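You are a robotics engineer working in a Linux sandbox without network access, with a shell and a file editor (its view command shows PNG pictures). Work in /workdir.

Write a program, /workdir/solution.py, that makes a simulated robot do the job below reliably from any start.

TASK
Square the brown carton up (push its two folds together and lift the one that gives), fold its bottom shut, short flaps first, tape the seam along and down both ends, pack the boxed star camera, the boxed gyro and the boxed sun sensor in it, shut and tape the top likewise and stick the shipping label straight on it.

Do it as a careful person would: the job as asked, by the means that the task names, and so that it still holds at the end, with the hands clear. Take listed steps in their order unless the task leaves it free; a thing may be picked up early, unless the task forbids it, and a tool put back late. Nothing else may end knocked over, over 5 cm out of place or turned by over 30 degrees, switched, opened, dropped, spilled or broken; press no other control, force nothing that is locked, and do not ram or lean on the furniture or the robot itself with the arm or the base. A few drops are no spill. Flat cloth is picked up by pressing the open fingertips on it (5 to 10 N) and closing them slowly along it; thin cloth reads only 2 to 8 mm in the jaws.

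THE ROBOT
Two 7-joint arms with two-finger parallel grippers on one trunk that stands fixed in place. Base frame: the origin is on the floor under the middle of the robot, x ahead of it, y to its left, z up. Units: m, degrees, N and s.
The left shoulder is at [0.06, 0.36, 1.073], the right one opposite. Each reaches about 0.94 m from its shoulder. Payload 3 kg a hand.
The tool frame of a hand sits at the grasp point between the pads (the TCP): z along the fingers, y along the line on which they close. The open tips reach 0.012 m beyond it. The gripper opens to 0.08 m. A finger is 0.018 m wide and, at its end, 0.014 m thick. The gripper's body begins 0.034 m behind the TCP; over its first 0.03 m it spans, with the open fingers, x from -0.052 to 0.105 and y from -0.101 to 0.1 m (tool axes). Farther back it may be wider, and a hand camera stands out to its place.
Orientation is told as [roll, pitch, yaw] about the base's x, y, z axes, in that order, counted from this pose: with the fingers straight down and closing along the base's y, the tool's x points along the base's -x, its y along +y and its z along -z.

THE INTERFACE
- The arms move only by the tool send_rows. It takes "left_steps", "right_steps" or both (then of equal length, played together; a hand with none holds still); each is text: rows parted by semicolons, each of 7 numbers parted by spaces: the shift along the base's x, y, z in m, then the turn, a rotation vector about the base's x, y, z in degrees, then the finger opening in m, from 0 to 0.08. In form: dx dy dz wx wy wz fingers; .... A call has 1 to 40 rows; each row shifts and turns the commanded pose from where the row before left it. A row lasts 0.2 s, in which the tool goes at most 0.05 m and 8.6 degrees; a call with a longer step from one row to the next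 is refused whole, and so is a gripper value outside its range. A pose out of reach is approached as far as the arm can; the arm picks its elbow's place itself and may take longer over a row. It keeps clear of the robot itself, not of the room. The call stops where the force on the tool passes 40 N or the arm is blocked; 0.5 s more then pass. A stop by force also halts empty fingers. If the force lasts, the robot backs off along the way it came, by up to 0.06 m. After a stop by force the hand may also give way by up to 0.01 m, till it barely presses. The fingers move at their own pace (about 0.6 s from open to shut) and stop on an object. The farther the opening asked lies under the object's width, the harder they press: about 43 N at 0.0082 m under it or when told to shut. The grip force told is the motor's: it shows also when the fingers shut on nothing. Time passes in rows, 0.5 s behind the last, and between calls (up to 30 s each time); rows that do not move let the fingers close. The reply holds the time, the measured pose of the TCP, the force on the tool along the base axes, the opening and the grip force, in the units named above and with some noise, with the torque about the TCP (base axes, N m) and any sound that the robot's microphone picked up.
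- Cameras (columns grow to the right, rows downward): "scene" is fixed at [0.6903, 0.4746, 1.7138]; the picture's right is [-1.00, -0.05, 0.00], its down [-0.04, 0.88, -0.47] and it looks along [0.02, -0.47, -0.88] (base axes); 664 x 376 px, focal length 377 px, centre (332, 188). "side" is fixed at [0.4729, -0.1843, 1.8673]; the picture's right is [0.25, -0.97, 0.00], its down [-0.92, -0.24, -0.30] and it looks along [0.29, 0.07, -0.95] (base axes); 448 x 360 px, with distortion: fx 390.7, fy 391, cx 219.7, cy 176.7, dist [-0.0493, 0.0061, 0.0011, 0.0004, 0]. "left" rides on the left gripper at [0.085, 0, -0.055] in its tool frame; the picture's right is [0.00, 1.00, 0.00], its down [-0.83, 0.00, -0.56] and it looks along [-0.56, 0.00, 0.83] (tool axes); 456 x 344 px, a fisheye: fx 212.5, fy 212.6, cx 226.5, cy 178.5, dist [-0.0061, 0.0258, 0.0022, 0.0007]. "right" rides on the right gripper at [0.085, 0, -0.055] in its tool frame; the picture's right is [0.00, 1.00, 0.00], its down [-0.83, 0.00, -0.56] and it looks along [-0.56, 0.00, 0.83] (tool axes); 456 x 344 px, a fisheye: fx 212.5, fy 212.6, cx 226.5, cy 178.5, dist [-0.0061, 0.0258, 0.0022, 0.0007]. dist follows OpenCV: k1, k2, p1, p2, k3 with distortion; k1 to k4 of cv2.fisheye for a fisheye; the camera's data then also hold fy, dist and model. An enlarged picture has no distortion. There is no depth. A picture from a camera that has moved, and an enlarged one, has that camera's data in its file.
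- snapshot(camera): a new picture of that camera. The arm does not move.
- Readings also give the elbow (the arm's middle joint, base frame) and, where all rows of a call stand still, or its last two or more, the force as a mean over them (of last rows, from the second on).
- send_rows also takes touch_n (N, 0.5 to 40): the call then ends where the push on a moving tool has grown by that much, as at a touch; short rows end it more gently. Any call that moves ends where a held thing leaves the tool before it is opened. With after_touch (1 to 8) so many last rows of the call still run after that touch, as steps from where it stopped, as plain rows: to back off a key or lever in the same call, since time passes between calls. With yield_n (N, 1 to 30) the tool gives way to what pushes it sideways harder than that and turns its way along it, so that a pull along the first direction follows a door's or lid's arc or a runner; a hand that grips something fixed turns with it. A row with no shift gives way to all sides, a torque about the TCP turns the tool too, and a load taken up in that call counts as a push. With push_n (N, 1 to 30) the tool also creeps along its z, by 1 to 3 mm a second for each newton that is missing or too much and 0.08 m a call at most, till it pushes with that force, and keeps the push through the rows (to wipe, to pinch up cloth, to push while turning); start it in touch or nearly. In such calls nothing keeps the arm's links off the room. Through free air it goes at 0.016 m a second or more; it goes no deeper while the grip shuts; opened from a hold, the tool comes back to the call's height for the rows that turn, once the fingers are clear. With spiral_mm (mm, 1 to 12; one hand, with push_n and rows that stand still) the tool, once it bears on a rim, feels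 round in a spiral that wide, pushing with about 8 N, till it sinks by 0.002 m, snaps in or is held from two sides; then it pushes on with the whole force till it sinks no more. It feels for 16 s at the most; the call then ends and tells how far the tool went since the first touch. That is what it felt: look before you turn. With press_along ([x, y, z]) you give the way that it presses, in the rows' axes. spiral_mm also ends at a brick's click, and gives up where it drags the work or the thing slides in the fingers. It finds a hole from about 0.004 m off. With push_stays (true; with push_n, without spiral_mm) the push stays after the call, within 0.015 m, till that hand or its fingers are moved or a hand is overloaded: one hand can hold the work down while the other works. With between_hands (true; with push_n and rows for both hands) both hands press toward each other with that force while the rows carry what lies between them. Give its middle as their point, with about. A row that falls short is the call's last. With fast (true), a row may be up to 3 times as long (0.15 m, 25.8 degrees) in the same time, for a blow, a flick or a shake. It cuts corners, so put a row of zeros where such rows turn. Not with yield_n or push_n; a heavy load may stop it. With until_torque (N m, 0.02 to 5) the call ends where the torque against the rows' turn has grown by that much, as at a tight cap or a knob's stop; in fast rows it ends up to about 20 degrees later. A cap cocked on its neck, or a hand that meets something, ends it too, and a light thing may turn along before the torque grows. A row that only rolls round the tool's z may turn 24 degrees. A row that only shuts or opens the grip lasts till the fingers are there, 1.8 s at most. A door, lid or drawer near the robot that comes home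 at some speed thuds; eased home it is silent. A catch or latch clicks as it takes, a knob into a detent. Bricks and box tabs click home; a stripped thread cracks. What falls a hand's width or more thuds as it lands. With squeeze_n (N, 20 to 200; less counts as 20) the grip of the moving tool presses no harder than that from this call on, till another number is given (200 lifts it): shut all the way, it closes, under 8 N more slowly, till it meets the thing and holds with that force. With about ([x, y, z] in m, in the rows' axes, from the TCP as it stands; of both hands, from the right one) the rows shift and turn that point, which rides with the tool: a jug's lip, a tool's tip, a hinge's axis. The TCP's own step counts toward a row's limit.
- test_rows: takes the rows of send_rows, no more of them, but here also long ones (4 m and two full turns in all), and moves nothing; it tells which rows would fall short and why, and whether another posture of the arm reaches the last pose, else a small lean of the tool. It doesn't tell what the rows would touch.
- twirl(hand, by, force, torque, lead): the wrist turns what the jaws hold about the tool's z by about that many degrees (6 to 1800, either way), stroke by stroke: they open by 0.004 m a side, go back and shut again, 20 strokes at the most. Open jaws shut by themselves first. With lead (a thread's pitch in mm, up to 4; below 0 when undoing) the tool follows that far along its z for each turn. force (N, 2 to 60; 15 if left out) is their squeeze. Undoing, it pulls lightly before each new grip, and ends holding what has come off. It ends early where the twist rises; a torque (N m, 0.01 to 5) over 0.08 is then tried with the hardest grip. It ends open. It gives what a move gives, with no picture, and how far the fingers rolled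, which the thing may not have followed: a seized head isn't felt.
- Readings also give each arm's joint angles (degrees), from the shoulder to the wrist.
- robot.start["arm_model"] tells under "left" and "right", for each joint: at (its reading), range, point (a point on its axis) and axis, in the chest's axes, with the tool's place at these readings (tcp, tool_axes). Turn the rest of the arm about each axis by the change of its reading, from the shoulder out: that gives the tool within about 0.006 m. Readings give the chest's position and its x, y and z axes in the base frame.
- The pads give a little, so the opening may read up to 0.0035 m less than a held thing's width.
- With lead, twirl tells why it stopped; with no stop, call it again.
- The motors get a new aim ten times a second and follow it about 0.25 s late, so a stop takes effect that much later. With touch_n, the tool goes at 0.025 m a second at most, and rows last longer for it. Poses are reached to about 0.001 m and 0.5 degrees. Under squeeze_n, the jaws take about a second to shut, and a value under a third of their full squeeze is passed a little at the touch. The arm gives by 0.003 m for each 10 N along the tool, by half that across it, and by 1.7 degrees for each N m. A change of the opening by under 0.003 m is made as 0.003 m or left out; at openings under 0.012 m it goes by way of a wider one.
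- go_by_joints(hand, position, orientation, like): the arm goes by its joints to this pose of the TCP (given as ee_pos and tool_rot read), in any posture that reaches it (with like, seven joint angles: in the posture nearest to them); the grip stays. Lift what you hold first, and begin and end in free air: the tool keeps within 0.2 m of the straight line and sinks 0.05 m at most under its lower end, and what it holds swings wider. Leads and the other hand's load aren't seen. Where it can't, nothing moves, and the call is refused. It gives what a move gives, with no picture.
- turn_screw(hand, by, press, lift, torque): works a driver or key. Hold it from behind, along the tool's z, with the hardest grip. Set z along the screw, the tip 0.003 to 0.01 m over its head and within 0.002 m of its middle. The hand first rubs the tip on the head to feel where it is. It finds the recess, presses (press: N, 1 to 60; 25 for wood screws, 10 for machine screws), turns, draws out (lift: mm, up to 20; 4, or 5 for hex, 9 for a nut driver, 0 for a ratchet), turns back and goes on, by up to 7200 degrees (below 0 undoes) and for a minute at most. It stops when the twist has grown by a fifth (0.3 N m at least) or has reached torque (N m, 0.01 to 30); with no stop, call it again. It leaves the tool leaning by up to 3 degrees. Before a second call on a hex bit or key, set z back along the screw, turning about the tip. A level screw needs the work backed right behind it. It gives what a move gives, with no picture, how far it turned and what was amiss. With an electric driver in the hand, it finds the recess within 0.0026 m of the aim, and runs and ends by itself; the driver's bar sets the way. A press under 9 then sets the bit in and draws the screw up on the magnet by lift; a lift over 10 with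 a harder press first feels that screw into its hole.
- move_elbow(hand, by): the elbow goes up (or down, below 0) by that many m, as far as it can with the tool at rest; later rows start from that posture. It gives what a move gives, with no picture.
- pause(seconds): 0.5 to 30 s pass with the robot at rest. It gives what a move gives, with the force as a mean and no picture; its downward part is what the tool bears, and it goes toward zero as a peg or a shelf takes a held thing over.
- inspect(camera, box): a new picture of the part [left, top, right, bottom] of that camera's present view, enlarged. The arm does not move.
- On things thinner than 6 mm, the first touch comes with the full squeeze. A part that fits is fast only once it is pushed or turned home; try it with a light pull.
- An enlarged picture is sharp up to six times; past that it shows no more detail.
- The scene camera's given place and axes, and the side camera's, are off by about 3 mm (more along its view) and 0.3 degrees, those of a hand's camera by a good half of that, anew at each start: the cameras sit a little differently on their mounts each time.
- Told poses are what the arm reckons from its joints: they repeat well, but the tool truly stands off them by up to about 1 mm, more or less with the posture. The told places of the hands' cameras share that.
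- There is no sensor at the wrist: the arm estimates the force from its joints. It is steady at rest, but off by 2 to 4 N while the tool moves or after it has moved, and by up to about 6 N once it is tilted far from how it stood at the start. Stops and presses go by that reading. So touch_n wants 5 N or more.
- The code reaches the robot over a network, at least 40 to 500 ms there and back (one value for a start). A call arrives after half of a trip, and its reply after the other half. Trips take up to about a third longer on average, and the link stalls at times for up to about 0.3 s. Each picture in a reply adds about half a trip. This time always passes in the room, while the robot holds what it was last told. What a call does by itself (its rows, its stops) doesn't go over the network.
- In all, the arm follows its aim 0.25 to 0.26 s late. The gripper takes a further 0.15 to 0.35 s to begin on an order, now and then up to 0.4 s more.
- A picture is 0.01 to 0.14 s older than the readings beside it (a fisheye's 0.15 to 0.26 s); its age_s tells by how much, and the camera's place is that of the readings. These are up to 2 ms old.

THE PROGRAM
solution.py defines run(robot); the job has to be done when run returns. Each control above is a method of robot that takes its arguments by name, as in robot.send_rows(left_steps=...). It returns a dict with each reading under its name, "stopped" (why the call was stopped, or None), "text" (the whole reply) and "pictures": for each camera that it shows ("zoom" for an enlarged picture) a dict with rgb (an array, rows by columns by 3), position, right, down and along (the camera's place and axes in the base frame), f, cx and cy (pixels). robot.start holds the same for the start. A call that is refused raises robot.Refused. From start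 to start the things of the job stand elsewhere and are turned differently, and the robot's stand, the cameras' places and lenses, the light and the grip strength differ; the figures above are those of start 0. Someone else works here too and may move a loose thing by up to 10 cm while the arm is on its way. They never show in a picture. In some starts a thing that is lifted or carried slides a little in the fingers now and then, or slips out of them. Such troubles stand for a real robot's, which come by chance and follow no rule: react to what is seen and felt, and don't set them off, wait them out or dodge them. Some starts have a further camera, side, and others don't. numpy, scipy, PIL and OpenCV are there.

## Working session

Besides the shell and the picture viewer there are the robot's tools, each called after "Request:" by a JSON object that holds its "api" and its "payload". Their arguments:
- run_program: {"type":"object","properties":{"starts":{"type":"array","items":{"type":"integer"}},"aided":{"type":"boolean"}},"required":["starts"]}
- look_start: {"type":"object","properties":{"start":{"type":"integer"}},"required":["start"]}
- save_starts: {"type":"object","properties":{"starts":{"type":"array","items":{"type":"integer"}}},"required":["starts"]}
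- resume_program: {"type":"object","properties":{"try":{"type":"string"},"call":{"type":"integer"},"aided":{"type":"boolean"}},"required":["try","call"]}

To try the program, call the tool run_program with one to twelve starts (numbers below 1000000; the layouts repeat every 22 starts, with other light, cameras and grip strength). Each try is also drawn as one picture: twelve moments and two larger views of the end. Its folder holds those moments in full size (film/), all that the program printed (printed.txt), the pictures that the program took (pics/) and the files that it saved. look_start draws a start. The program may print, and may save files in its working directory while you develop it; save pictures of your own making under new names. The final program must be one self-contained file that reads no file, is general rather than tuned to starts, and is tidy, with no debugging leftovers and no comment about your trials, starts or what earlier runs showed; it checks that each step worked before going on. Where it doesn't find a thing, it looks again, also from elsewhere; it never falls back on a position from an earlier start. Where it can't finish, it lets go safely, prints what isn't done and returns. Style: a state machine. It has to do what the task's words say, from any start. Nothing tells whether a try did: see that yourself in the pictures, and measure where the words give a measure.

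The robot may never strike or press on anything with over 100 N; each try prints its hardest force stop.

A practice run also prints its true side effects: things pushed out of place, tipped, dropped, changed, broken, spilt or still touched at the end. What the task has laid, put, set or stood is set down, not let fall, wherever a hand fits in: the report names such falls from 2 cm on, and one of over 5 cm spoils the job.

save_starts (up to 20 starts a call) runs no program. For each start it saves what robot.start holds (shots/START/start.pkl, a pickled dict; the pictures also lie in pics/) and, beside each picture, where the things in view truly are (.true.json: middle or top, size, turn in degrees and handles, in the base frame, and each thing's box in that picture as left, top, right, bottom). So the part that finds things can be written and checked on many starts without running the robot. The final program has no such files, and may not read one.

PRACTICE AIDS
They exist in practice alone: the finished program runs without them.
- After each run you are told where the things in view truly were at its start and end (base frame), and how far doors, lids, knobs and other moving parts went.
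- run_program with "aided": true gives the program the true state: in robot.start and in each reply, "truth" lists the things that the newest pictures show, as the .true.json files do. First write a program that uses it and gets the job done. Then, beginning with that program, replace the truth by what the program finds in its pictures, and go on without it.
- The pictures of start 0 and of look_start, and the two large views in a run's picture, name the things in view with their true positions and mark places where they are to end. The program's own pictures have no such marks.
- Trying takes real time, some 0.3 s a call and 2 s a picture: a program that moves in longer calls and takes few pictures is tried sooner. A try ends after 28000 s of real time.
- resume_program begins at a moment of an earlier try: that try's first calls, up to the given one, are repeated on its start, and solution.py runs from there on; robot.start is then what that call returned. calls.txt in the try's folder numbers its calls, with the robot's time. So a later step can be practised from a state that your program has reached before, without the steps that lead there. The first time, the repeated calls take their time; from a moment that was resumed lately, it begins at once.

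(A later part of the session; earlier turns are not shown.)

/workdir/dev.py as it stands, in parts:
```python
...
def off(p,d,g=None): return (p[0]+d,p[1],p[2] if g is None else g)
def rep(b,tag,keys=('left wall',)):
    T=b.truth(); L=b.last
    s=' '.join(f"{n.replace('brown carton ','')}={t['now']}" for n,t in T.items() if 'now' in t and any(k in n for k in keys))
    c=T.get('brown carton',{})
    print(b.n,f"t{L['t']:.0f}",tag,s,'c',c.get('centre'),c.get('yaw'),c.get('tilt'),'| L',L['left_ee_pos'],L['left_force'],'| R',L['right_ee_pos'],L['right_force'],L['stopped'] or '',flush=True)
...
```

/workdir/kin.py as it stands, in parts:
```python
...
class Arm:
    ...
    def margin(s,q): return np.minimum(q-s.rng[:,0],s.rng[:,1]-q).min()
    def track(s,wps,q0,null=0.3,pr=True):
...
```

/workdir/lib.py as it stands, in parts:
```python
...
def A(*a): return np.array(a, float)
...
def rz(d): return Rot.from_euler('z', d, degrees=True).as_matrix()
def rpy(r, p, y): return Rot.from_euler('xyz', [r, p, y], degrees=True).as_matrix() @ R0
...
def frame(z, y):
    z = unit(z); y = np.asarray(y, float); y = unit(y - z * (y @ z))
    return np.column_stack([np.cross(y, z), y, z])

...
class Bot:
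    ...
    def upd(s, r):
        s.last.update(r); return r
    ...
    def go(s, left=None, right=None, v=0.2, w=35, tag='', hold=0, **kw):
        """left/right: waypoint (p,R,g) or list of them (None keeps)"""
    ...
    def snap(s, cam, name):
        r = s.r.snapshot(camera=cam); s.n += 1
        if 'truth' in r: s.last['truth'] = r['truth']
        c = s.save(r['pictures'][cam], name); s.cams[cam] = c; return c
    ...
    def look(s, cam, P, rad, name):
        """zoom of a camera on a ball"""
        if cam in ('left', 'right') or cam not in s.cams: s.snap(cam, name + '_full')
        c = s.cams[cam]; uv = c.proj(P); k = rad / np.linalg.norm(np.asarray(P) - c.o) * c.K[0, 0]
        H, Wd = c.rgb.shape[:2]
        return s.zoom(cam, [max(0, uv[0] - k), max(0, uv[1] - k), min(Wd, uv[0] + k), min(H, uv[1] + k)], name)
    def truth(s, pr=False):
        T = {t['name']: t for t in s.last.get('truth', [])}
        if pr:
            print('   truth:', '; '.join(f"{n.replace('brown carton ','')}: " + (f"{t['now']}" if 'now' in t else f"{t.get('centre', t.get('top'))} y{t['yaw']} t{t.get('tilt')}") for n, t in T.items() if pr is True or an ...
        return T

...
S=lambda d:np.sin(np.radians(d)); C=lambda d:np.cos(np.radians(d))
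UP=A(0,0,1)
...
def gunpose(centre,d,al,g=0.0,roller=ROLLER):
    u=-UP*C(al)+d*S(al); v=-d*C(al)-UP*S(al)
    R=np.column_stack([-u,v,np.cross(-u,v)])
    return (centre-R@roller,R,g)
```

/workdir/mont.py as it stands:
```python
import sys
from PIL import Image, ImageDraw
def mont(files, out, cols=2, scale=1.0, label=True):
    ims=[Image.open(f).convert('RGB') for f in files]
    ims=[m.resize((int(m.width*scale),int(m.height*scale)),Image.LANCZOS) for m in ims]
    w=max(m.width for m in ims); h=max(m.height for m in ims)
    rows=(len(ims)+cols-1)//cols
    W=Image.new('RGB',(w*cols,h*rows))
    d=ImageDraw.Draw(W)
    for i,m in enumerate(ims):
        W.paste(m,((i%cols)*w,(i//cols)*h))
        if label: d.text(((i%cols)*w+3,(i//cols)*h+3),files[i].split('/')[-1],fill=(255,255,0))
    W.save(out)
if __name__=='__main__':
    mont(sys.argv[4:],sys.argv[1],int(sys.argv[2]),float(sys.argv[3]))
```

View /workdir/v/a.png

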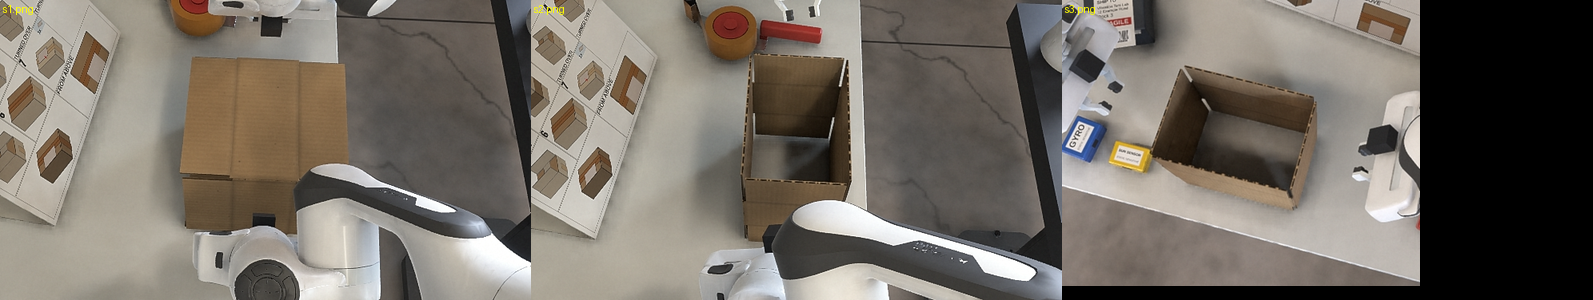

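```bash
cd /workdir; cat >> dev.py <<'EOF'
def tippress(P,n,R,fy,g):
    """tool pose that puts the tip of the finger on side fy against point P of a face with normal n"""
    c=P+n*(0.009*abs(n@R[:,0])+0.007*abs(n@R[:,1]))
    return (c-R@A(0,fy*(g/2+0.007),0.012),R,g)
def shortpose(O,M,side,beta,r,t,gap=0.0):
    """O: middle of the rim; M[:,1]: along the seam, to the left"""
    e=M[:,1]*side; d=up*C(beta)-e*S(beta); n=e*C(beta)+up*S(beta)
    R=frame(-up*C(t)-e*S(t),M[:,1])
    return tippress(O+e*0.11+d*r+n*(0.0035+gap),n,R,-side,0.08)
EOF
cat > solution.py <<'EOF'
import sys; sys.path.insert(0,'/workdir')
from dev import *
@quiet_run
def run(robot):
    b = Bot(robot); K=('bottom flap','left wall')
    O=A(0.66,0,0.9135); M=np.eye(3)
    def mv(L,v=0.08,**k): b.go(left=[shortpose(O,M,1,*x) for x in L],right=[shortpose(O,M,-1,*x) for x in L],v=v,quiet=True,**k)
    b.go(left=off(shortpose(O,M,1,0,0.045,30,0.06),up*0.05),right=off(shortpose(O,M,-1,0,0.045,30,0.06),up*0.05),quiet=True)
    mv([(0,0.045,30,0.02)]); rep(b,'at',K)
    mv([(be,0.045,30) for be in (0,15,30,45)],v=0.05); rep(b,'45',K)
    mv([(be,0.045,30) for be in (30,15,0)]+[(0,0.045,30,0.01)],v=0.05); rep(b,'back',K)
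    mv([(be,0.045,30) for be in range(0,91,15)],v=0.05); rep(b,'90',K)
    b.look('scene',A(0.66,0,0.9),0.2,'s1')
    mv([(be,0.045,30) for be in range(75,0,-15)],v=0.05); rep(b,'back',K)
    mv([(be,0.045,30) for be in range(15,91,15)]+[(105,0.045,25),(120,0.045,17)],v=0.05); rep(b,'120',K)
    mv([(105,0.045,25)]+[(be,0.045,30) for be in range(90,30,-15)],v=0.05); rep(b,'back',K)
    mv([(be,0.045,30) for be in range(45,91,15)]+[(105,0.045,25),(120,0.045,17),(135,0.045,10)],v=0.05); rep(b,'135',K)
    b.look('scene',A(0.66,0,0.9),0.2,'s2')
    mv([(120,0.045,17),(105,0.045,25)]+[(be,0.045,30) for be in range(90,30,-15)],v=0.05); rep(b,'back',K)
    b.go(left=off(shortpose(O,M,1,0,0.045,30,0.06),up*0.05),right=off(shortpose(O,M,-1,0,0.045,30,0.06),up*0.05),quiet=True); rep(b,'away',K)
    b.look('scene',A(0.66,0,0.9),0.2,'s3')
EOF
```

```text
(no output)
```

Request:
{"api": "resume_program", "payload": {"try": "runs/018_start0", "call": 23, "aided": true}}

```text
start 0: the program ran to its end; ended at 81 s after 15 calls; force stops 0; side effects: none; picture: runs/019_start0/film.png
truly, at the start (base frame, m): brown carton middle [0.746, 0.009, 0.742], turned -93.0 degrees; boxed star camera middle [0.8, -0.554, 0.761], turned -23.0 degrees; brown carton inside top [0.701, 0.011, 0.818], turned -93.0 degrees; boxed gyro middle [0.612, 0.324, 0.76], turned -6.0 degrees; boxed sun sensor middle [0.602, 0.224, 0.756], turned -90.0 degrees; shipping label middle [0.844, 0.329, 0.815], turned -66.0 degrees; brown carton back bottom flap middle [0.65, -0.137, 0.751], turned to 0.0 degrees (shut 90.0, open 0.0); brown carton back wall middle [0.739, -0.141, 0.751], turned to 178.0 degrees (shut 90.0, open 0.0); brown carton front bottom flap middle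 [0.657, 0.013, 0.742], turned to 0.0 degrees (shut 90.0, open 0.0); brown carton left bottom flap middle [0.663, 0.048, 0.748], turned to 0.0 degrees (shut 90.0, open 0.0); label feeder middle [0.868, 0.339, 0.777], turned -66.0 degrees; red tape gun middle [0.76, -0.35, 0.769], turned -7.0 degrees; brown carton left wall middle [0.747, 0.044, 0.748], turned to 2.0 degrees (shut 90.0, open 0.0); brown carton back top flap middle [0.828, -0.145, 0.751], turned to 0.0 degrees (shut 90.0, open 0.0)
truly, at the end (base frame, m): brown carton middle [0.584, 0.002, 0.866], turned -90.0 degrees; boxed star camera middle [0.8, -0.554, 0.761], turned -23.0 degrees; brown carton inside top [0.66, 0.002, 0.911], turned -90.0 degrees; boxed gyro middle [0.612, 0.324, 0.76], turned -6.0 degrees; boxed sun sensor middle [0.602, 0.224, 0.756], turned -90.0 degrees; shipping label middle [0.844, 0.329, 0.815], turned -66.0 degrees; brown carton right bottom flap middle [0.662, -0.078, 0.929], turned to 66.3 degrees (shut 90.0, open 0.0); brown carton left bottom flap middle [0.659, 0.076, 0.928], turned to 67.0 degrees (shut 90.0, open 0.0); brown carton right wall middle [0.661, -0.113, 0.866], turned to 87.9 degrees (shut 90.0, open 0.0); brown carton left wall middle [0.66, 0.111, 0.866], turned to 87.9 degrees (shut 90.0, open 0.0); brown carton back bottom flap middle [0.737, -0.003, 0.955], turned to 0.0 degrees (shut 90.0, open 0.0); brown carton front bottom flap middle [0.584, 0.002, 0.955], turned to 0.0 degrees (shut 90.0, open 0.0); brown carton right top flap middle [0.661, -0.113, 0.782], turned to -0.0 degrees (shut 90.0, open 0.0); brown carton left top flap middle [0.66, 0.111, 0.782], turned to 0.0 degrees (shut 90.0, open 0.0); brown carton back wall middle [0.737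, -0.003, 0.866], turned to 92.1 degrees (shut 90.0, open 0.0); red tape gun middle [0.76, -0.35, 0.769], turned -7.0 degrees
truly, parts that move: brown carton back bottom flap turns from 90 (shut) to 0 (open) degrees: 0 at the start, 0 to 0 on the way, 0 at the end; brown carton back wall turns from 90 (shut) to 0 (open) degrees: 178 at the start, 45 to 178 on the way, 92.1 at the end; brown carton front bottom flap turns from 90 (shut) to 0 (open) degrees: 0 at the start, 0 to 0 on the way, 0 at the end; brown carton left bottom flap turns from 90 (shut) to 0 (open) degrees: 0 at the start, 0 to 127.9 on the way, 67 at the end; brown carton left wall turns from 90 (shut) to 0 (open) degrees: 2 at the start, 2 to 135.1 on the way, 87.9 at the end; brown carton back top flap turns from 90 (shut) to 0 (open) degrees: 0 at the start, -0.3 to 0.7 on the way, 0.7 at the end; brown carton left top flap turns from 90 (shut) to 0 (open) degrees: 0 at the start, 0 to 0 on the way, 0 at the end; brown carton front top flap turns from 90 (shut) to 0 (open) degrees: 0 at the start, 0 to 0.8 on the way, 0.8 at the end
```

```bash
cd /workdir; R=$(ls -d runs/* | tail -1); cat $R/log.txt | sed 's/ bottom flap//g'; python mont.py v/a.png 3 0.8 $R/s1.png $R/s2.png $R/s3.png
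```

```text
2 t56 at left=0.0 left wall=89.2 back=0.0 front=0.0 c [0.583, 0.0, 0.866] -90.0 90 | L [0.6604, 0.1858, 0.9462] [0.6, 1.0, 2.6] | R [0.6596, -0.1857, 0.9461] [-2.7, 1.0, -1.4] 
3 t58 45 left=40.9 left wall=89.5 front=0.0 back=0.0 c [0.585, -0.001, 0.866] -90.0 90 | L [0.6617, 0.131, 0.9363] [-0.2, 8.2, 2.0] | R [0.6607, -0.1312, 0.9365] [-0.4, -6.3, -0.2] 
4 t60 back left=18.0 left wall=89.2 back=0.0 front=0.0 c [0.584, -0.001, 0.866] -90.0 90 | L [0.6614, 0.1757, 0.9458] [0.2, -1.2, 2.8] | R [0.6596, -0.1757, 0.9459] [0.5, 1.1, -0.7] 
5 t64 90 left=83.9 left wall=89.2 back=0.0 front=0.0 c [0.584, 0.0, 0.866] -90.0 90 | L [0.6617, 0.1127, 0.9094] [0.7, 4.8, 7.2] | R [0.6604, -0.1129, 0.9095] [-0.6, -2.4, 2.5] 
8 t67 back right=43.5 left=43.4 left wall=89.0 back=0.0 front=0.0 c [0.583, 0.0, 0.866] -90.0 90 | L [0.6612, 0.1523, 0.9462] [-0.8, -0.3, 3.6] | R [0.66, -0.1531, 0.9465] [1.8, 0.3, -0.4] 
9 t71 120 left wall=88.9 right=112.6 left=112.7 back=0.0 front=0.0 c [0.584, 0.001, 0.866] -90.0 90 | L [0.6615, 0.114, 0.8982] [-0.8, 1.0, 5.5] | R [0.66, -0.1142, 0.8985] [-0.2, -0.2, 5.2] 
10 t73 back right=57.3 left=57.7 left wall=88.6 back=0.0 front=0.0 c [0.583, 0.001, 0.866] -90.0 90 | L [0.6609, 0.1279, 0.9359] [0.8, 0.2, -0.5] | R [0.6598, -0.1289, 0.9357] [-0.8, 0.1, -1.3] 
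11 t76 135 left wall=88.3 right=126.4 left=127.9 back=0.0 front=0.0 c [0.583, 0.002, 0.866] -90.0 90 | L [0.6612, 0.1188, 0.8933] [0.9, -0.9, 5.0] | R [0.6599, -0.1185, 0.8938] [0.6, 2.2, 1.8] 
13 t80 back right=66.3 left=67.0 left wall=87.9 back=0.0 front=0.0 c [0.584, 0.002, 0.866] -90.0 90 | L [0.6609, 0.1284, 0.9369] [-1.3, 0.0, 1.8] | R [0.6596, -0.1288, 0.936] [0.1, 3.7, 0.8] 
14 t81 away right=66.3 left=67.0 left wall=87.9 back=0.0 front=0.0 c [0.584, 0.002, 0.866] -90.0 90 | L [0.6611, 0.2255, 0.9951] [-1.1, 1.6, 1.1] | R [0.6598, -0.2265, 0.995] [-0.1, 2.2, -0.6] 
```

View /workdir/v/a.png

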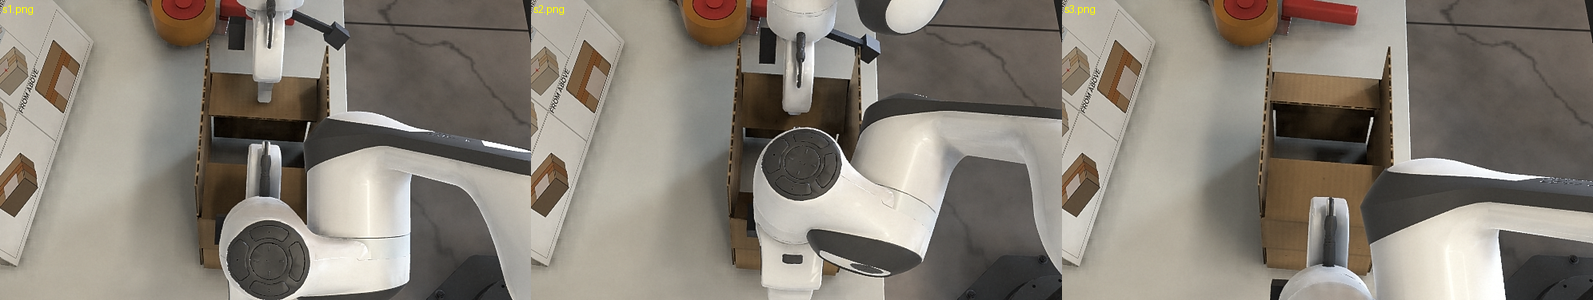

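```bash
cd /workdir; tail -18 runs/019_start0/calls.txt | cut -c1-100; cat > solution.py <<'EOF'
import sys; sys.path.insert(0,'/workdir')
from dev import *
@quiet_run
def run(robot):
    b = Bot(robot); K=('bottom flap','left wall')
    O=A(0.66,0.002,0.9135); M=np.eye(3)
    def mv(L,v=0.08,**k): b.go(left=[shortpose(O,M,1,*x) for x in L],right=[shortpose(O,M,-1,*x) for x in L],v=v,quiet=True,**k)
    b.snap('scene','s0')
    mv([(60,0.045,30,0.02)]); rep(b,'at',K)
    dn=[(be,0.045,30) for be in range(60,91,15)]+[(105,0.045,25),(120,0.045,17),(135,0.045,10)]
    mv(dn); rep(b,'135',K)
    mv(dn[::-1]); rep(b,'back',K)
    mv(dn); rep(b,'135',K)
    b.upd(robot.pause(seconds=20)); rep(b,'135',K)
    mv(dn[::-1]); rep(b,'back',K)
    dn+=[(142,0.045,5),(150,0.045,0)]
    mv(dn,v=0.04); rep(b,'150',K)
    b.look('scene',A(0.66,0,0.9),0.2,'s2')
    mv(dn[::-1]); rep(b,'back',K)
    b.go(left=off(shortpose(O,M,1,0,0.045,30,0.06),up*0.05),right=off(shortpose(O,M,-1,0,0.045,30,0.06),up*0.05),quiet=True); rep(b,'away',K)
    b.upd(robot.pause(seconds=10)); rep(b,'wait',K)
    b.look('scene',A(0.66,0,0.9),0.2,'s3')
EOF
```

```text
21 47.2 s send_rows
22 48.6 s send_rows
23 50.7 s send_rows
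24 53.8 s send_rows
25 55.6 s send_rows
26 58.0 s send_rows
27 60.1 s send_rows
28 63.5 s send_rows
29 63.7 s snapshot
30 64.2 s inspect
31 67.2 s send_rows
32 70.7 s send_rows
33 73.3 s send_rows
34 76.3 s send_rows
35 76.5 s inspect
36 79.5 s send_rows
37 80.9 s send_rows
38 81.1 s inspect
```

Request:
{"api": "resume_program", "payload": {"try": "runs/019_start0", "call": 37, "aided": true}}

```text
start 0: the program ran to its end; ended at 132 s after 13 calls; force stops 0; side effects: none; picture: runs/020_start0/film.png
truly, at the start (base frame, m): brown carton middle [0.746, 0.009, 0.742], turned -93.0 degrees; boxed star camera middle [0.8, -0.554, 0.761], turned -23.0 degrees; brown carton inside top [0.701, 0.011, 0.818], turned -93.0 degrees; boxed gyro middle [0.612, 0.324, 0.76], turned -6.0 degrees; boxed sun sensor middle [0.602, 0.224, 0.756], turned -90.0 degrees; shipping label middle [0.844, 0.329, 0.815], turned -66.0 degrees; brown carton back bottom flap middle [0.65, -0.137, 0.751], turned to 0.0 degrees (shut 90.0, open 0.0); brown carton back wall middle [0.739, -0.141, 0.751], turned to 178.0 degrees (shut 90.0, open 0.0); brown carton front bottom flap middle [0.657, 0.013, 0.742], turned to 0.0 degrees (shut 90.0, open 0.0); brown carton left bottom flap middle [0.663, 0.048, 0.748], turned to 0.0 degrees (shut 90.0, open 0.0); label feeder middle [0.868, 0.339, 0.777], turned -66.0 degrees; red tape gun middle [0.76, -0.35, 0.769], turned -7.0 degrees; brown carton left wall middle [0.747, 0.044, 0.748], turned to 2.0 degrees (shut 90.0, open 0.0); brown carton back top flap middle [0.828, -0.145, 0.751], turned to 0.0 degrees (shut 90.0, open 0.0)
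truly, at the end (base frame, m): brown carton middle [0.584, 0.002, 0.866], turned -90.0 degrees; boxed star camera middle [0.8, -0.554, 0.761], turned -23.0 degrees; brown carton inside top [0.661, 0.002, 0.911], turned -90.0 degrees; boxed gyro middle [0.612, 0.324, 0.76], turned -6.0 degrees; boxed sun sensor middle [0.602, 0.224, 0.756], turned -90.0 degrees; shipping label middle [0.844, 0.329, 0.815], turned -66.0 degrees; brown carton right bottom flap middle [0.662, -0.075, 0.92], turned to 80.1 degrees (shut 90.0, open 0.0); brown carton right wall middle [0.661, -0.113, 0.866], turned to 87.5 degrees (shut 90.0, open 0.0); brown carton left bottom flap middle [0.659, 0.073, 0.917], turned to 84.5 degrees (shut 90.0, open 0.0); brown carton left wall middle [0.66, 0.111, 0.866], turned to 87.5 degrees (shut 90.0, open 0.0); brown carton back bottom flap middle [0.737, -0.004, 0.955], turned to 0.0 degrees (shut 90.0, open 0.0); brown carton right top flap middle [0.661, -0.113, 0.782], turned to -0.0 degrees (shut 90.0, open 0.0); brown carton front bottom flap middle [0.584, 0.002, 0.955], turned to 0.0 degrees (shut 90.0, open 0.0); brown carton left top flap middle [0.66, 0.111, 0.782], turned to -0.0 degrees (shut 90.0, open 0.0); brown carton back wall middle [0.737, -0.004, 0.866], turned to 92.5 degrees (shut 90.0, open 0.0); red tape gun middle [0.76, -0.35, 0.769], turned -7.0 degrees
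truly, parts that move: brown carton back bottom flap turns from 90 (shut) to 0 (open) degrees: 0 at the start, 0 to 0 on the way, 0 at the end; brown carton back wall turns from 90 (shut) to 0 (open) degrees: 178 at the start, 90.5 to 178 on the way, 92.5 at the end; brown carton front bottom flap turns from 90 (shut) to 0 (open) degrees: 0 at the start, 0 to 0 on the way, 0 at the end; brown carton left bottom flap turns from 90 (shut) to 0 (open) degrees: 0 at the start, 0 to 147.9 on the way, 84.5 at the end; brown carton left wall turns from 90 (shut) to 0 (open) degrees: 2 at the start, 2 to 89.5 on the way, 87.5 at the end; brown carton back top flap turns from 90 (shut) to 0 (open) degrees: 0 at the start, -0.3 to 0.9 on the way, 0.7 at the end; brown carton right bottom flap turns from 90 (shut) to 0 (open) degrees: -0 at the start, -0 to 140.3 on the way, 80.1 at the end; brown carton right wall turns from 90 (shut) to 0 (open) degrees: 89.2 at the start, 87.5 to 89.5 on the way, 87.5 at the end
```

```bash
cd /workdir; R=$(ls -d runs/* | tail -1); cat $R/log.txt | sed 's/ bottom flap//g'; python mont.py v/a.png 2 1 $R/s2.png $R/s3.png
```

```text
2 t84 at right=66.3 left=67.0 left wall=87.9 back=0.0 front=0.0 c [0.584, 0.002, 0.866] -90.0 90 | L [0.66, 0.132, 0.9442] [0.1, -0.6, 2.5] | R [0.6594, -0.1274, 0.9441] [0.1, 1.1, -1.3] 
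3 t86 135 left wall=88.2 right=125.3 left=130.0 back=0.0 front=0.0 c [0.584, 0.001, 0.866] -90.0 90 | L [0.6607, 0.1209, 0.8938] [-1.2, -2.3, 4.9] | R [0.6598, -0.1169, 0.8935] [0.5, 0.5, 2.8] 
4 t88 back right=68.9 left=70.7 left wall=88.0 back=0.0 front=0.0 c [0.584, 0.001, 0.866] -90.0 90 | L [0.6605, 0.1213, 0.9261] [0.5, 1.5, 0.7] | R [0.6598, -0.117, 0.9262] [0.4, 0.8, -0.3] 
5 t90 135 left wall=87.6 right=125.4 left=130.1 back=0.0 front=0.0 c [0.584, 0.002, 0.866] -90.0 90 | L [0.6603, 0.1207, 0.8939] [-1.7, -2.4, 6.2] | R [0.6601, -0.1171, 0.8937] [-0.1, 1.1, 3.8] 
5 t111 135 left wall=87.6 right=125.5 left=131.0 back=0.0 front=0.0 c [0.584, 0.002, 0.866] -90.0 90 | L [0.6604, 0.1211, 0.8935] [-1.8, -2.7, 4.4] | R [0.6602, -0.1171, 0.8935] [-0.4, 1.3, 4.1] 
6 t113 back right=75.2 left=79.1 left wall=87.6 back=0.0 front=0.0 c [0.584, 0.001, 0.866] -90.0 90 | L [0.6599, 0.1217, 0.9265] [-0.9, 0.4, 2.0] | R [0.6596, -0.1172, 0.9264] [-1.6, 0.4, -2.5] 
7 t116 150 left wall=87.5 right=140.2 left=147.8 back=0.0 front=0.0 c [0.584, 0.001, 0.866] -90.0 90 | L [0.6607, 0.1281, 0.8932] [-1.0, -2.7, 2.8] | R [0.6598, -0.1236, 0.8925] [-0.8, 2.1, 2.9] 
9 t119 back right=80.1 left=84.5 left wall=87.5 back=0.0 front=0.0 c [0.584, 0.002, 0.866] -90.0 90 | L [0.6604, 0.1217, 0.9261] [0.7, 1.1, 0.1] | R [0.6595, -0.1176, 0.926] [0.6, 2.5, -0.6] 
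10 t121 away right=80.1 left=84.5 left wall=87.5 back=0.0 front=0.0 c [0.584, 0.002, 0.866] -90.0 90 | L [0.6599, 0.2294, 0.9962] [0.1, 0.4, -0.1] | R [0.6598, -0.2243, 0.9961] [0.2, 1.9, -1.1] 
10 t132 wait right=80.1 left=84.5 left wall=87.5 back=0.0 front=0.0 c [0.584, 0.002, 0.866] -90.0 90 | L [0.6599, 0.229, 0.9961] [0.0, 0.4, -0.2] | R [0.6599, -0.2243, 0.9959] [-1.2, 2.5, -0.6] 
```

```bash
cd /workdir; cat > t5.py <<'EOF'
from kin import *
import itertools
def path(O,d):
    r=0.012
    W=[gunpose(O-d*(0.114+0.04)-UP*0.04,d,30),gunpose(O-d*(0.114+r)-UP*0.05,d,30),gunpose(O-d*(0.114+r)+UP*0.0,d,30),gunpose(O-d*0.11+UP*r,d,20),gunpose(O+UP*r,d,-10),
       gunpose(O+d*0.11+UP*r,d,-45),gunpose(O+d*(0.114+r),d,-50),gunpose(O+d*(0.114+r)-UP*0.05,d,-50),gunpose(O+d*(0.114+r+0.02)-UP*0.05,d,-10)]
    return W
for ang in (90,70,55,40,0):
  d=A(-S(ang),C(ang),0)
  X=0.53+0.113*S(ang)+0.077*C(ang)
  for Y in (-0.05,0.05):
   for Z in (0.921,0.848):
    W=path(A(X,Y,Z),d)
    sols=Rr.sols(W[4][0],W[4][1],n=12)
    best=None
    for q in sols[:3]:
        o1=Rr.track(W[4::-1],q,pr=False); o2=Rr.track(W[4:],q,pr=False)
        o=o1[::-1]+o2
        sc=(max(e for _,e,_ in o)*1000,min(Rr.margin(q) for q,_,_ in o))
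        if best is None or (round(sc[0]),-sc[1])<(round(best[0][0]),-best[0][1]): best=(sc,o)
    if best: print(ang,round(X,3),Y,Z,np.round(best[0]),[np.round(best[1][i][0]).astype(int).tolist() for i in (0,4,8)])
    else: print(ang,Y,Z,'none')
EOF
python t5.py
```

```text
90 0.643 -0.05 0.921 [53.  0.] [[0, 93, 87, 15, 3, 73, 116], [-6, 19, 20, 111, 93, 76, 40], [-5, -3, 23, 155, 107, 82, -23]]
90 0.643 -0.05 0.848 [59.  0.] [[1, 98, 88, 13, 2, 73, 111], [-30, 35, 49, 111, 81, 63, 34], [-46, 25, 63, 151, 98, 65, -38]]
90 0.643 0.05 0.921 [70.  1.] [[4, 93, 87, 20, 3, 63, 116], [-23, 34, 54, 104, 85, 53, 40], [-34, 10, 68, 146, 117, 66, -28]]
90 0.643 0.05 0.848 [78.  1.] [[5, 98, 88, 18, 3, 64, 111], [-21, 42, 52, 104, 83, 52, 33], [-34, 39, 66, 141, 108, 50, -45]]
70 0.663 -0.05 0.921 [ 0. 21.] [[-4, 70, 21, 41, 81, 61, 98], [-11, 14, 28, 117, 112, 58, 32], [1, 1, 35, 150, 143, 65, -33]]
70 0.663 -0.05 0.848 [ 0. 16.] [[-1, 83, 20, 29, 79, 63, 98], [-19, 24, 38, 117, 110, 56, 22], [-30, 30, 62, 145, 136, 58, -56]]
70 0.663 0.05 0.921 [4. 8.] [[-2, 89, 73, 28, 23, 46, 111], [-6, 22, 37, 108, 116, 46, 27], [-12, 20, 59, 135, 150, 52, -49]]
70 0.663 0.05 0.848 [15.  3.] [[-8, 96, 82, 37, 13, 41, 106], [-26, 46, 64, 106, 108, 32, 11], [-20, 48, 64, 131, 144, 47, -72]]
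55 0.667 -0.05 0.921 [3. 0.] [[-26, 59, 47, 74, 82, 39, 77], [-41, 22, 66, 118, 128, 38, 12], [-37, 47, 80, 137, 164, 47, -86]]
55 0.667 -0.05 0.848 [0. 2.] [[-24, 65, 43, 71, 84, 42, 72], [-41, 38, 68, 118, 128, 35, -4], [-33, 63, 71, 135, 156, 49, -96]]
55 0.667 0.05 0.921 [8. 0.] [[-17, 62, 48, 69, 86, 32, 74], [-19, 27, 56, 107, 139, 31, 2], [-24, 85, 82, 121, 164, 42, -125]]
55 0.667 0.05 0.848 [3. 0.] [[-15, 68, 45, 66, 89, 35, 69], [-23, 41, 61, 108, 140, 32, -12], [-21, 81, 74, 120, 161, 46, -114]]
40 0.662 -0.05 0.921 [9. 0.] [[-24, 39, 31, 96, 120, 44, 57], [22, 7, 3, 122, 157, 41, 8], [130, 99, -87, 121, 164, 30, 55]]
40 0.662 -0.05 0.848 [8. 0.] [[-43, 63, 58, 92, 106, 29, 42], [-36, 29, 63, 122, 157, 42, -19], [-29, 89, 75, 126, 164, 59, -125]]
40 0.05 0.921 none
40 0.05 0.848 none
0 0.607 -0.05 0.921 [3. 0.] [[-79, -62, 94, 148, -164, 49, 84], [6, 1, 32, 131, -132, 55, -44], [48, 38, 9, 95, -118, 69, -94]]
0 0.607 -0.05 0.848 [0. 2.] [[93, 60, -74, 147, -158, 56, 79], [71, 11, -33, 132, -133, 57, -33], [80, 51, -32, 91, -100, 52, -83]]
0 0.607 0.05 0.921 [0. 7.] [[57, 1, -38, 147, -157, 60, 19], [72, 13, -28, 118, -120, 54, -48], [75, 56, -26, 68, -89, 54, -103]]
0 0.607 0.05 0.848 [ 0. 12.] [[82, 26, -58, 145, -152, 62, 40], [63, 19, -17, 119, -123, 59, -41], [73, 64, -22, 64, -92, 56, -99]]
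```

```bash
cd /workdir; tail -3 runs/020_start0/calls.txt | cut -c1-100; cat >> dev.py <<'EOF'
def longpose(O,M,side,beta,r,t,gap=0.0,g=0.08,along=0):
    """side +1: the flap on M[:,0]'s side"""
    e=M[:,0]*side; d=up*C(beta)-e*S(beta); n=e*C(beta)+up*S(beta)
    z=-up*C(t)-e*S(t); x=e*C(t)-up*S(t); R=np.column_stack([x,np.cross(z,x),z])
    P=O+up*0.004+e*0.075+d*r+n*(0.0035+gap)+M[:,1]*along
    return (P+n*0.009*abs(n@x)-R@A(0,0,0.012),R,g)
def yawturn(b,h,O0,a0,O1,a1,side=-1,hy=90):
    def ps(s,dz=0,g=0.0):
        a=a0+(a1-a0)*s; O=O0+(O1-O0)*s
        return (O+rz(a)@A(side*0.0768,0,0.068+dz),rpy(0,0,hy+a),g)
    b.go(**{h:ps(0,0.06,0.04)},quiet=True); b.go(**{h:ps(0,0,0.04)},v=0.1,quiet=True)
    b.go(**{h:ps(0,0,0)},hold=4,quiet=True); rep(b,'pinch',('bottom flap','left wall'))
    b.go(**{h:[ps(s) for s in np.linspace(0,1,9)[1:]]},v=0.1,quiet=True); rep(b,'yawed',('bottom flap','left wall'))
    b.go(**{h:ps(1,0,0.04)},hold=3,quiet=True); b.go(**{h:ps(1,0.06,0.04)},quiet=True)
EOF
cat > solution.py <<'EOF'
import sys; sys.path.insert(0,'/workdir')
from dev import *
@quiet_run
def run(robot):
    b = Bot(robot); K=('bottom flap','left wall')
    b.snap('scene','s0')
    O=A(0.663,-0.05,0.9135); M=rz(70)
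    b.go(left=(A(0.6,0.3,1.05),rpy(0,0,0),0.08),right=(A(0.58,-0.2,1.08),rpy(0,0,45),0.08),quiet=True)
    yawturn(b,'right',A(0.6605,0.002,0.9135),0,O,70)
    def mv(L,v=0.08,**k): b.go(left=[longpose(O,M,1,*x) for x in L],right=[longpose(O,M,-1,*x) for x in L],v=v,quiet=True,**k)
    b.go(left=off(longpose(O,M,1,0,0.05,30,0.05),up*0.07),right=off(longpose(O,M,-1,0,0.05,30,0.05),up*0.07),quiet=True)
    b.look('scene',O,0.2,'s1'); b.truth(('brown',))
    mv([(0,0.05,30,0.02)]); rep(b,'at',K)
    mv([(be,0.05,30) for be in (0,10,20)],v=0.04); rep(b,'20',K)
    mv([(be,0.05,35) for be in (30,45)],v=0.04); rep(b,'45',K)
    mv([(be,0.05,40) for be in (60,75,90)],v=0.04); rep(b,'90',K)
    mv([(95,0.05,40)],v=0.04); rep(b,'95',K)
    b.look('scene',O,0.2,'s2')
    b.upd(robot.pause(seconds=5))
    mv([(be,0.05,40) for be in (75,60,45,30)],v=0.08); rep(b,'back',K)
    b.go(left=(A(0.6,0.25,1.05),rpy(0,0,-45),0.08),right=(A(0.6,-0.3,1.05),rpy(0,0,70),0.08),quiet=True)
    b.look('scene',O,0.2,'s3'); rep(b,'away',K)
EOF
```

```text
48 120.8 s send_rows
49 131.6 s pause
50 131.8 s inspect
```

Request:
{"api": "resume_program", "payload": {"try": "runs/020_start0", "call": 48, "aided": true}}

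```text
start 0: the program ran to its end; ended at 161 s after 20 calls; force stops 4, the hardest at 57 N; side effects: none; picture: runs/021_start0/film.png
truly, at the start (base frame, m): brown carton middle [0.746, 0.009, 0.742], turned -93.0 degrees; boxed star camera middle [0.8, -0.554, 0.761], turned -23.0 degrees; brown carton inside top [0.701, 0.011, 0.818], turned -93.0 degrees; boxed gyro middle [0.612, 0.324, 0.76], turned -6.0 degrees; boxed sun sensor middle [0.602, 0.224, 0.756], turned -90.0 degrees; shipping label middle [0.844, 0.329, 0.815], turned -66.0 degrees; brown carton back bottom flap middle [0.65, -0.137, 0.751], turned to 0.0 degrees (shut 90.0, open 0.0); brown carton back wall middle [0.739, -0.141, 0.751], turned to 178.0 degrees (shut 90.0, open 0.0); brown carton front bottom flap middle [0.657, 0.013, 0.742], turned to 0.0 degrees (shut 90.0, open 0.0); brown carton left bottom flap middle [0.663, 0.048, 0.748], turned to 0.0 degrees (shut 90.0, open 0.0); label feeder middle [0.868, 0.339, 0.777], turned -66.0 degrees; red tape gun middle [0.76, -0.35, 0.769], turned -7.0 degrees; brown carton left wall middle [0.747, 0.044, 0.748], turned to 2.0 degrees (shut 90.0, open 0.0); brown carton back top flap middle [0.828, -0.145, 0.751], turned to 0.0 degrees (shut 90.0, open 0.0)
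truly, at the end (base frame, m): brown carton middle [0.653, -0.12, 0.866], turned -16.0 degrees; boxed star camera middle [0.8, -0.554, 0.761], turned -23.0 degrees; brown carton inside top [0.674, -0.046, 0.911], turned -16.0 degrees; boxed gyro middle [0.612, 0.324, 0.76], turned -6.0 degrees; boxed sun sensor middle [0.602, 0.224, 0.756], turned -90.0 degrees; shipping label middle [0.844, 0.329, 0.815], turned -66.0 degrees; brown carton front bottom flap middle [0.654, -0.115, 0.955], turned to 8.7 degrees (shut 90.0, open 0.0); brown carton back bottom flap middle [0.694, 0.025, 0.955], turned to 4.3 degrees (shut 90.0, open 0.0); brown carton back wall middle [0.694, 0.028, 0.866], turned to 90.0 degrees (shut 90.0, open 0.0); brown carton right bottom flap middle [0.745, -0.067, 0.92], turned to 80.1 degrees (shut 90.0, open 0.0); brown carton left bottom flap middle [0.603, -0.026, 0.917], turned to 84.4 degrees (shut 90.0, open 0.0); brown carton left wall middle [0.566, -0.016, 0.866], turned to 90.0 degrees (shut 90.0, open 0.0); brown carton front top flap middle [0.653, -0.12, 0.778], turned to 0.7 degrees (shut 90.0, open 0.0); brown carton right wall middle [0.781, -0.077, 0.866], turned to 90.0 degrees (shut 90.0, open 0.0); red tape gun middle [0.76, -0.35, 0.769], turned -7.0 degrees; brown carton back top flap middle [0.694, 0.027, 0.778], turned to 0.8 degrees (shut 90.0, open 0.0)
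truly, parts that move: brown carton back bottom flap turns from 90 (shut) to 0 (open) degrees: 0 at the start, 0 to 14.5 on the way, 4.3 at the end; brown carton back wall turns from 90 (shut) to 0 (open) degrees: 178 at the start, 90 to 178 on the way, 90 at the end; brown carton front bottom flap turns from 90 (shut) to 0 (open) degrees: 0 at the start, 0 to 21.1 on the way, 8.7 at the end; brown carton left bottom flap turns from 90 (shut) to 0 (open) degrees: 0 at the start, 0 to 147.9 on the way, 84.4 at the end; brown carton left wall turns from 90 (shut) to 0 (open) degrees: 2 at the start, 2 to 90 on the way, 90 at the end; brown carton back top flap turns from 90 (shut) to 0 (open) degrees: 0 at the start, 0 to 1.7 on the way, 0.8 at the end; brown carton right bottom flap turns from 90 (shut) to 0 (open) degrees: 66.3 at the start, 66.3 to 140.3 on the way, 80.1 at the end; brown carton right wall turns from 90 (shut) to 0 (open) degrees: 87.9 at the start, 87.4 to 90 on the way, 90 at the end
```

```bash
cd /workdir; R=$(ls -d runs/* | tail -1); cat $R/log.txt | sed 's/ bottom flap//g'; python mont.py v/a.png 3 0.8 $R/s1.png $R/s2.png $R/s3.png; tail -2 $R/calls.txt
```

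```text
5 t130 pinch front=0.0 left=84.4 right=80.0 back=0.0 left wall=87.4 c [0.584, 0.002, 0.866] -90.0 90 | L [0.5999, 0.2993, 1.0495] [-0.1, 1.0, 0.4] | R [0.5836, 0.0022, 0.9813] [-1.1, -0.4, 0.0] 
6 t134 yawed front=0.1 left=84.4 right=80.0 back=0.0 left wall=87.4 c [0.637, -0.123, 0.867] -20.0 90 | L [0.5999, 0.2994, 1.0495] [-0.1, 0.8, 0.4] | R [0.6364, -0.1224, 0.9813] [0.0, -0.1, -0.9] 
   truth: brown carton: [0.637, -0.123, 0.866] y-20.0 t90; inside: [0.663, -0.05, 0.911] y-20.0 tNone; front: 0.1; back: 0.0; back wall: 92.6; left: 84.4; right: 80.0; left wall: 87.4; right wall: 87.4; back top flap: 0.7; front top flap: 0.6; left top flap: -0.0
11 t143 at front=0.1 back=0.0 left=84.4 right=80.0 left wall=87.4 c [0.637, -0.123, 0.866] -20.0 90 | L [0.7021, 0.0555, 0.9777] [0.0, 1.9, 2.7] | R [0.6246, -0.155, 0.9785] [0.8, 1.7, 0.2] 
12 t145 20 front=18.8 back=14.4 left=84.4 right=80.5 left wall=89.5 c [0.639, -0.125, 0.867] -20.0 90 | L [0.6899, 0.0216, 0.978] [0.0, 9.9, 1.5] | R [0.639, -0.1218, 0.9783] [-1.8, -5.6, -0.8] 
13 t147 45 front=20.4 back=14.5 left=84.4 right=80.7 left wall=89.5 c [0.644, -0.122, 0.866] -20.0 90 | L [0.6946, 0.0243, 0.9773] [1.5, 5.9, 4.2] | R [0.6447, -0.1183, 0.9764] [-1.8, -2.9, 4.7] stopped in row 4 (left hand): the force on the tool passed its limit at 48 N (the readings are from after the stop); the commanded pose is now the measured one
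14 t149 90 front=20.8 back=14.1 left=84.4 right=80.6 left wall=89.4 c [0.646, -0.122, 0.866] -20.0 90 | L [0.6969, 0.026, 0.977] [1.8, 6.9, 5.1] | R [0.6471, -0.1175, 0.9754] [-3.6, -5.3, -0.7] stopped in row 5 (left hand): the force on the tool passed its limit at 49 N (the readings are from after the stop); the commanded pose is now the measured one
15 t150 95 front=20.7 back=14.0 left=84.4 right=80.6 left wall=89.4 c [0.649, -0.121, 0.866] -19.0 90 | L [0.6988, 0.0273, 0.977] [2.9, 6.2, 4.2] | R [0.6498, -0.1168, 0.9754] [-2.6, -2.4, 3.4] stopped in row 4 (left hand): the force on the tool passed its limit at 46 N (the readings are from after the stop); the commanded pose is now the measured one
17 t158 back front=20.6 back=14.1 left=84.4 right=80.6 left wall=89.4 c [0.651, -0.12, 0.866] -19.0 90 | L [0.7005, 0.0276, 0.9769] [3.2, 7.2, 4.8] | R [0.6518, -0.1163, 0.9751] [-4.1, -6.1, 2.2] stopped in row 3 (left hand): the force on the tool passed its limit at 57 N (the readings are from after the stop); the commanded pose is now the measured one
19 t161 away front=8.7 back=4.3 right=80.1 left=84.4 left wall=90.0 c [0.653, -0.12, 0.866] -16.0 90 | L [0.5984, 0.2471, 1.0484] [-1.0, -0.8, 0.1] | R [0.6002, -0.298, 1.0483] [-1.2, -0.2, -0.9] 
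67 161.0 s send_rows
68 161.2 s inspect
```

View /workdir/v/a.png

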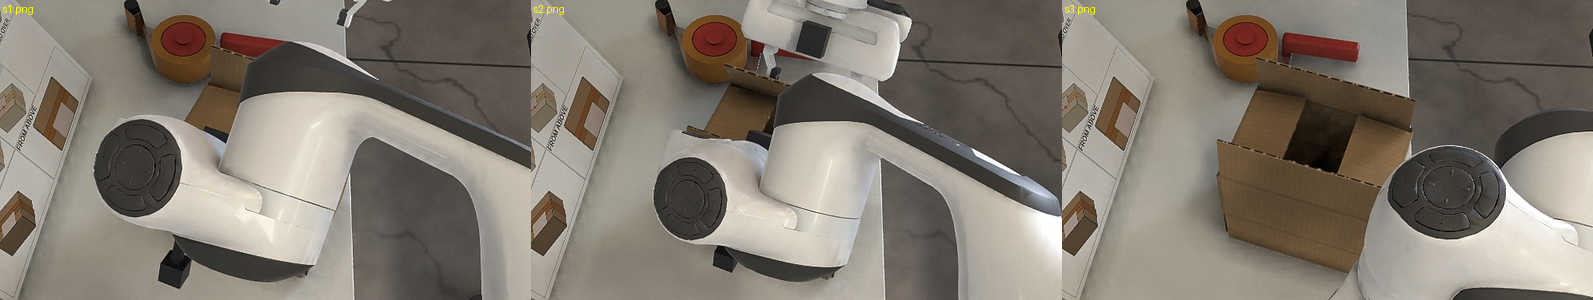

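```bash
cd /workdir; cat > solution.py <<'EOF'
import sys; sys.path.insert(0,'/workdir')
from dev import *
@quiet_run
def run(robot):
    b = Bot(robot); K=('t bottom flap','left wall')
    O=A(0.66,0.0,0.9135); M=np.eye(3)
    def mv(L,v=0.08,**k): b.go(left=[shortpose(O,M,1,*x) for x in L],right=[shortpose(O,M,-1,*x) for x in L],v=v,quiet=True,**k)
    b.go(left=off(shortpose(O,M,1,0,0.045,30,0.06),up*0.05),right=off(shortpose(O,M,-1,0,0.045,30,0.06),up*0.05),quiet=True)
    b.snap('side','s0')
    mv([(0,0.045,30,0.02)]+[(be,0.045,30) for be in range(0,61,15)])
    dn=[(be,0.045,30) for be in range(60,91,15)]+[(105,0.045,25),(120,0.045,17),(135,0.044,10),(150,0.042,3),(160,0.04,0),(168,0.04,0)]
    for T in (0.5,5,10,20):
        mv(dn,v=0.06); b.upd(robot.pause(seconds=T)); rep(b,'down',K)
        mv(dn[::-1]); rep(b,f'back {T}',K)
    b.look('side',A(0.66,0,0.9),0.2,'s3')
EOF
```

```text
(no output)
```

Request:
{"api": "resume_program", "payload": {"try": "runs/018_start0", "call": 23, "aided": true}}

```text
start 0: the program ran to its end; ended at 118 s after 16 calls; force stops 0; side effects: none; picture: runs/022_start0/film.png
truly, at the start (base frame, m): brown carton middle [0.746, 0.009, 0.742], turned -93.0 degrees; boxed star camera middle [0.8, -0.554, 0.761], turned -23.0 degrees; brown carton inside top [0.701, 0.011, 0.818], turned -93.0 degrees; boxed gyro middle [0.612, 0.324, 0.76], turned -6.0 degrees; boxed sun sensor middle [0.602, 0.224, 0.756], turned -90.0 degrees; shipping label middle [0.844, 0.329, 0.815], turned -66.0 degrees; brown carton back bottom flap middle [0.65, -0.137, 0.751], turned to 0.0 degrees (shut 90.0, open 0.0); brown carton back wall middle [0.739, -0.141, 0.751], turned to 178.0 degrees (shut 90.0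, open 0.0); brown carton front bottom flap middle [0.657, 0.013, 0.742], turned to 0.0 degrees (shut 90.0, open 0.0); brown carton left bottom flap middle [0.663, 0.048, 0.748], turned to 0.0 degrees (shut 90.0, open 0.0); label feeder middle [0.868, 0.339, 0.777], turned -66.0 degrees; red tape gun middle [0.76, -0.35, 0.769], turned -7.0 degrees; brown carton left wall middle [0.747, 0.044, 0.748], turned to 2.0 degrees (shut 90.0, open 0.0); brown carton back top flap middle [0.828, -0.145, 0.751], turned to 0.0 degrees (shut 90.0, open 0.0)
truly, at the end (base frame, m): brown carton middle [0.585, 0.0, 0.866], turned -89.0 degrees; boxed star camera middle [0.8, -0.554, 0.761], turned -23.0 degrees; brown carton inside top [0.661, 0.002, 0.911], turned -89.0 degrees; boxed gyro middle [0.612, 0.324, 0.76], turned -6.0 degrees; boxed sun sensor middle [0.602, 0.224, 0.756], turned -90.0 degrees; shipping label middle [0.844, 0.329, 0.815], turned -66.0 degrees; brown carton right bottom flap middle [0.664, -0.075, 0.908], turned to 98.3 degrees (shut 90.0, open 0.0); brown carton left bottom flap middle [0.658, 0.073, 0.908], turned to 98.3 degrees (shut 90.0, open 0.0); brown carton right wall middle [0.664, -0.112, 0.866], turned to 88.1 degrees (shut 90.0, open 0.0); brown carton left wall middle [0.659, 0.111, 0.866], turned to 88.1 degrees (shut 90.0, open 0.0); brown carton front bottom flap middle [0.585, 0.0, 0.955], turned to 0.0 degrees (shut 90.0, open 0.0); brown carton right top flap middle [0.664, -0.112, 0.782], turned to -0.0 degrees (shut 90.0, open 0.0); brown carton back bottom flap middle [0.738, -0.001, 0.955], turned to 0.0 degrees (shut 90.0, open 0.0); brown carton left top flap middle [0.659, 0.111, 0.782], turned to -0.0 degrees (shut 90.0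, open 0.0); brown carton back wall middle [0.738, -0.001, 0.866], turned to 91.9 degrees (shut 90.0, open 0.0); brown carton front top flap middle [0.585, 0.0, 0.778], turned to 0.8 degrees (shut 90.0, open 0.0)
truly, parts that move: brown carton back bottom flap turns from 90 (shut) to 0 (open) degrees: 0 at the start, 0 to 0 on the way, 0 at the end; brown carton back wall turns from 90 (shut) to 0 (open) degrees: 178 at the start, 90.8 to 178 on the way, 91.9 at the end; brown carton front bottom flap turns from 90 (shut) to 0 (open) degrees: 0 at the start, 0 to 0 on the way, 0 at the end; brown carton left bottom flap turns from 90 (shut) to 0 (open) degrees: 0 at the start, 0 to 161.2 on the way, 98.3 at the end; brown carton left wall turns from 90 (shut) to 0 (open) degrees: 2 at the start, 2 to 89.2 on the way, 88.1 at the end; brown carton back top flap turns from 90 (shut) to 0 (open) degrees: 0 at the start, 0 to 0 on the way, 0 at the end; brown carton right bottom flap turns from 90 (shut) to 0 (open) degrees: -0 at the start, -0 to 162 on the way, 98.3 at the end; brown carton right wall turns from 90 (shut) to 0 (open) degrees: 89.2 at the start, 88.1 to 89.2 on the way, 88.1 at the end
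```

```bash
cd /workdir; R=$(ls -d runs/* | tail -1); cat $R/log.txt | sed 's/ bottom flap//g'; tail -2 $R/calls.txt
```

```text
4 t61 down left wall=89.2 left=158.1 right=160.5 front=0.0 c [0.583, 0.001, 0.866] -90.0 90 | L [0.6608, 0.1358, 0.8886] [-0.7, -4.2, 1.0] | R [0.6596, -0.1368, 0.8885] [1.1, 3.9, -0.6] 
5 t64 back 0.5 left=87.8 right=89.3 left wall=89.0 front=0.0 c [0.584, 0.001, 0.866] -90.0 90 | L [0.6606, 0.1189, 0.9258] [-0.5, 1.3, 1.1] | R [0.66, -0.1191, 0.9259] [-0.8, -0.4, -1.1] 
6 t73 down left wall=88.9 right=162.0 left=160.0 front=0.0 c [0.584, 0.001, 0.866] -90.0 90 | L [0.6613, 0.1371, 0.8891] [-1.1, -3.3, 3.0] | R [0.6597, -0.1377, 0.8882] [-1.5, 3.7, 0.6] 
7 t75 back 5 left=96.6 right=97.8 left wall=88.6 front=0.0 c [0.585, 0.001, 0.866] -89.0 90 | L [0.6606, 0.1191, 0.9266] [1.1, 1.0, 1.5] | R [0.6596, -0.1195, 0.926] [1.4, 1.1, -1.7] 
8 t89 down left wall=88.6 right=161.0 left=161.2 front=0.0 c [0.585, 0.0, 0.866] -89.0 90 | L [0.6608, 0.1372, 0.889] [-0.5, -2.3, 2.2] | R [0.6596, -0.1377, 0.8888] [0.4, 4.3, 2.4] 
9 t92 back 10 right=97.8 left=98.3 left wall=88.5 front=0.0 c [0.585, 0.0, 0.866] -89.0 90 | L [0.6607, 0.1192, 0.9263] [0.3, 2.0, -1.4] | R [0.6597, -0.1193, 0.9259] [0.3, 1.6, -0.5] 
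10 t115 down left wall=88.5 right=161.4 left=160.6 front=0.0 c [0.584, 0.0, 0.866] -89.0 90 | L [0.6611, 0.137, 0.8893] [-0.7, -2.5, 3.3] | R [0.6598, -0.1376, 0.8884] [-0.5, 5.5, -0.5] 
11 t118 back 20 right=98.3 left=98.3 left wall=88.1 front=0.0 c [0.585, 0.0, 0.866] -89.0 90 | L [0.6607, 0.1193, 0.9264] [-1.7, 0.6, 1.4] | R [0.6601, -0.1198, 0.9262] [2.0, 2.3, -3.1] 
38 117.9 s send_rows
39 118.2 s inspect
```

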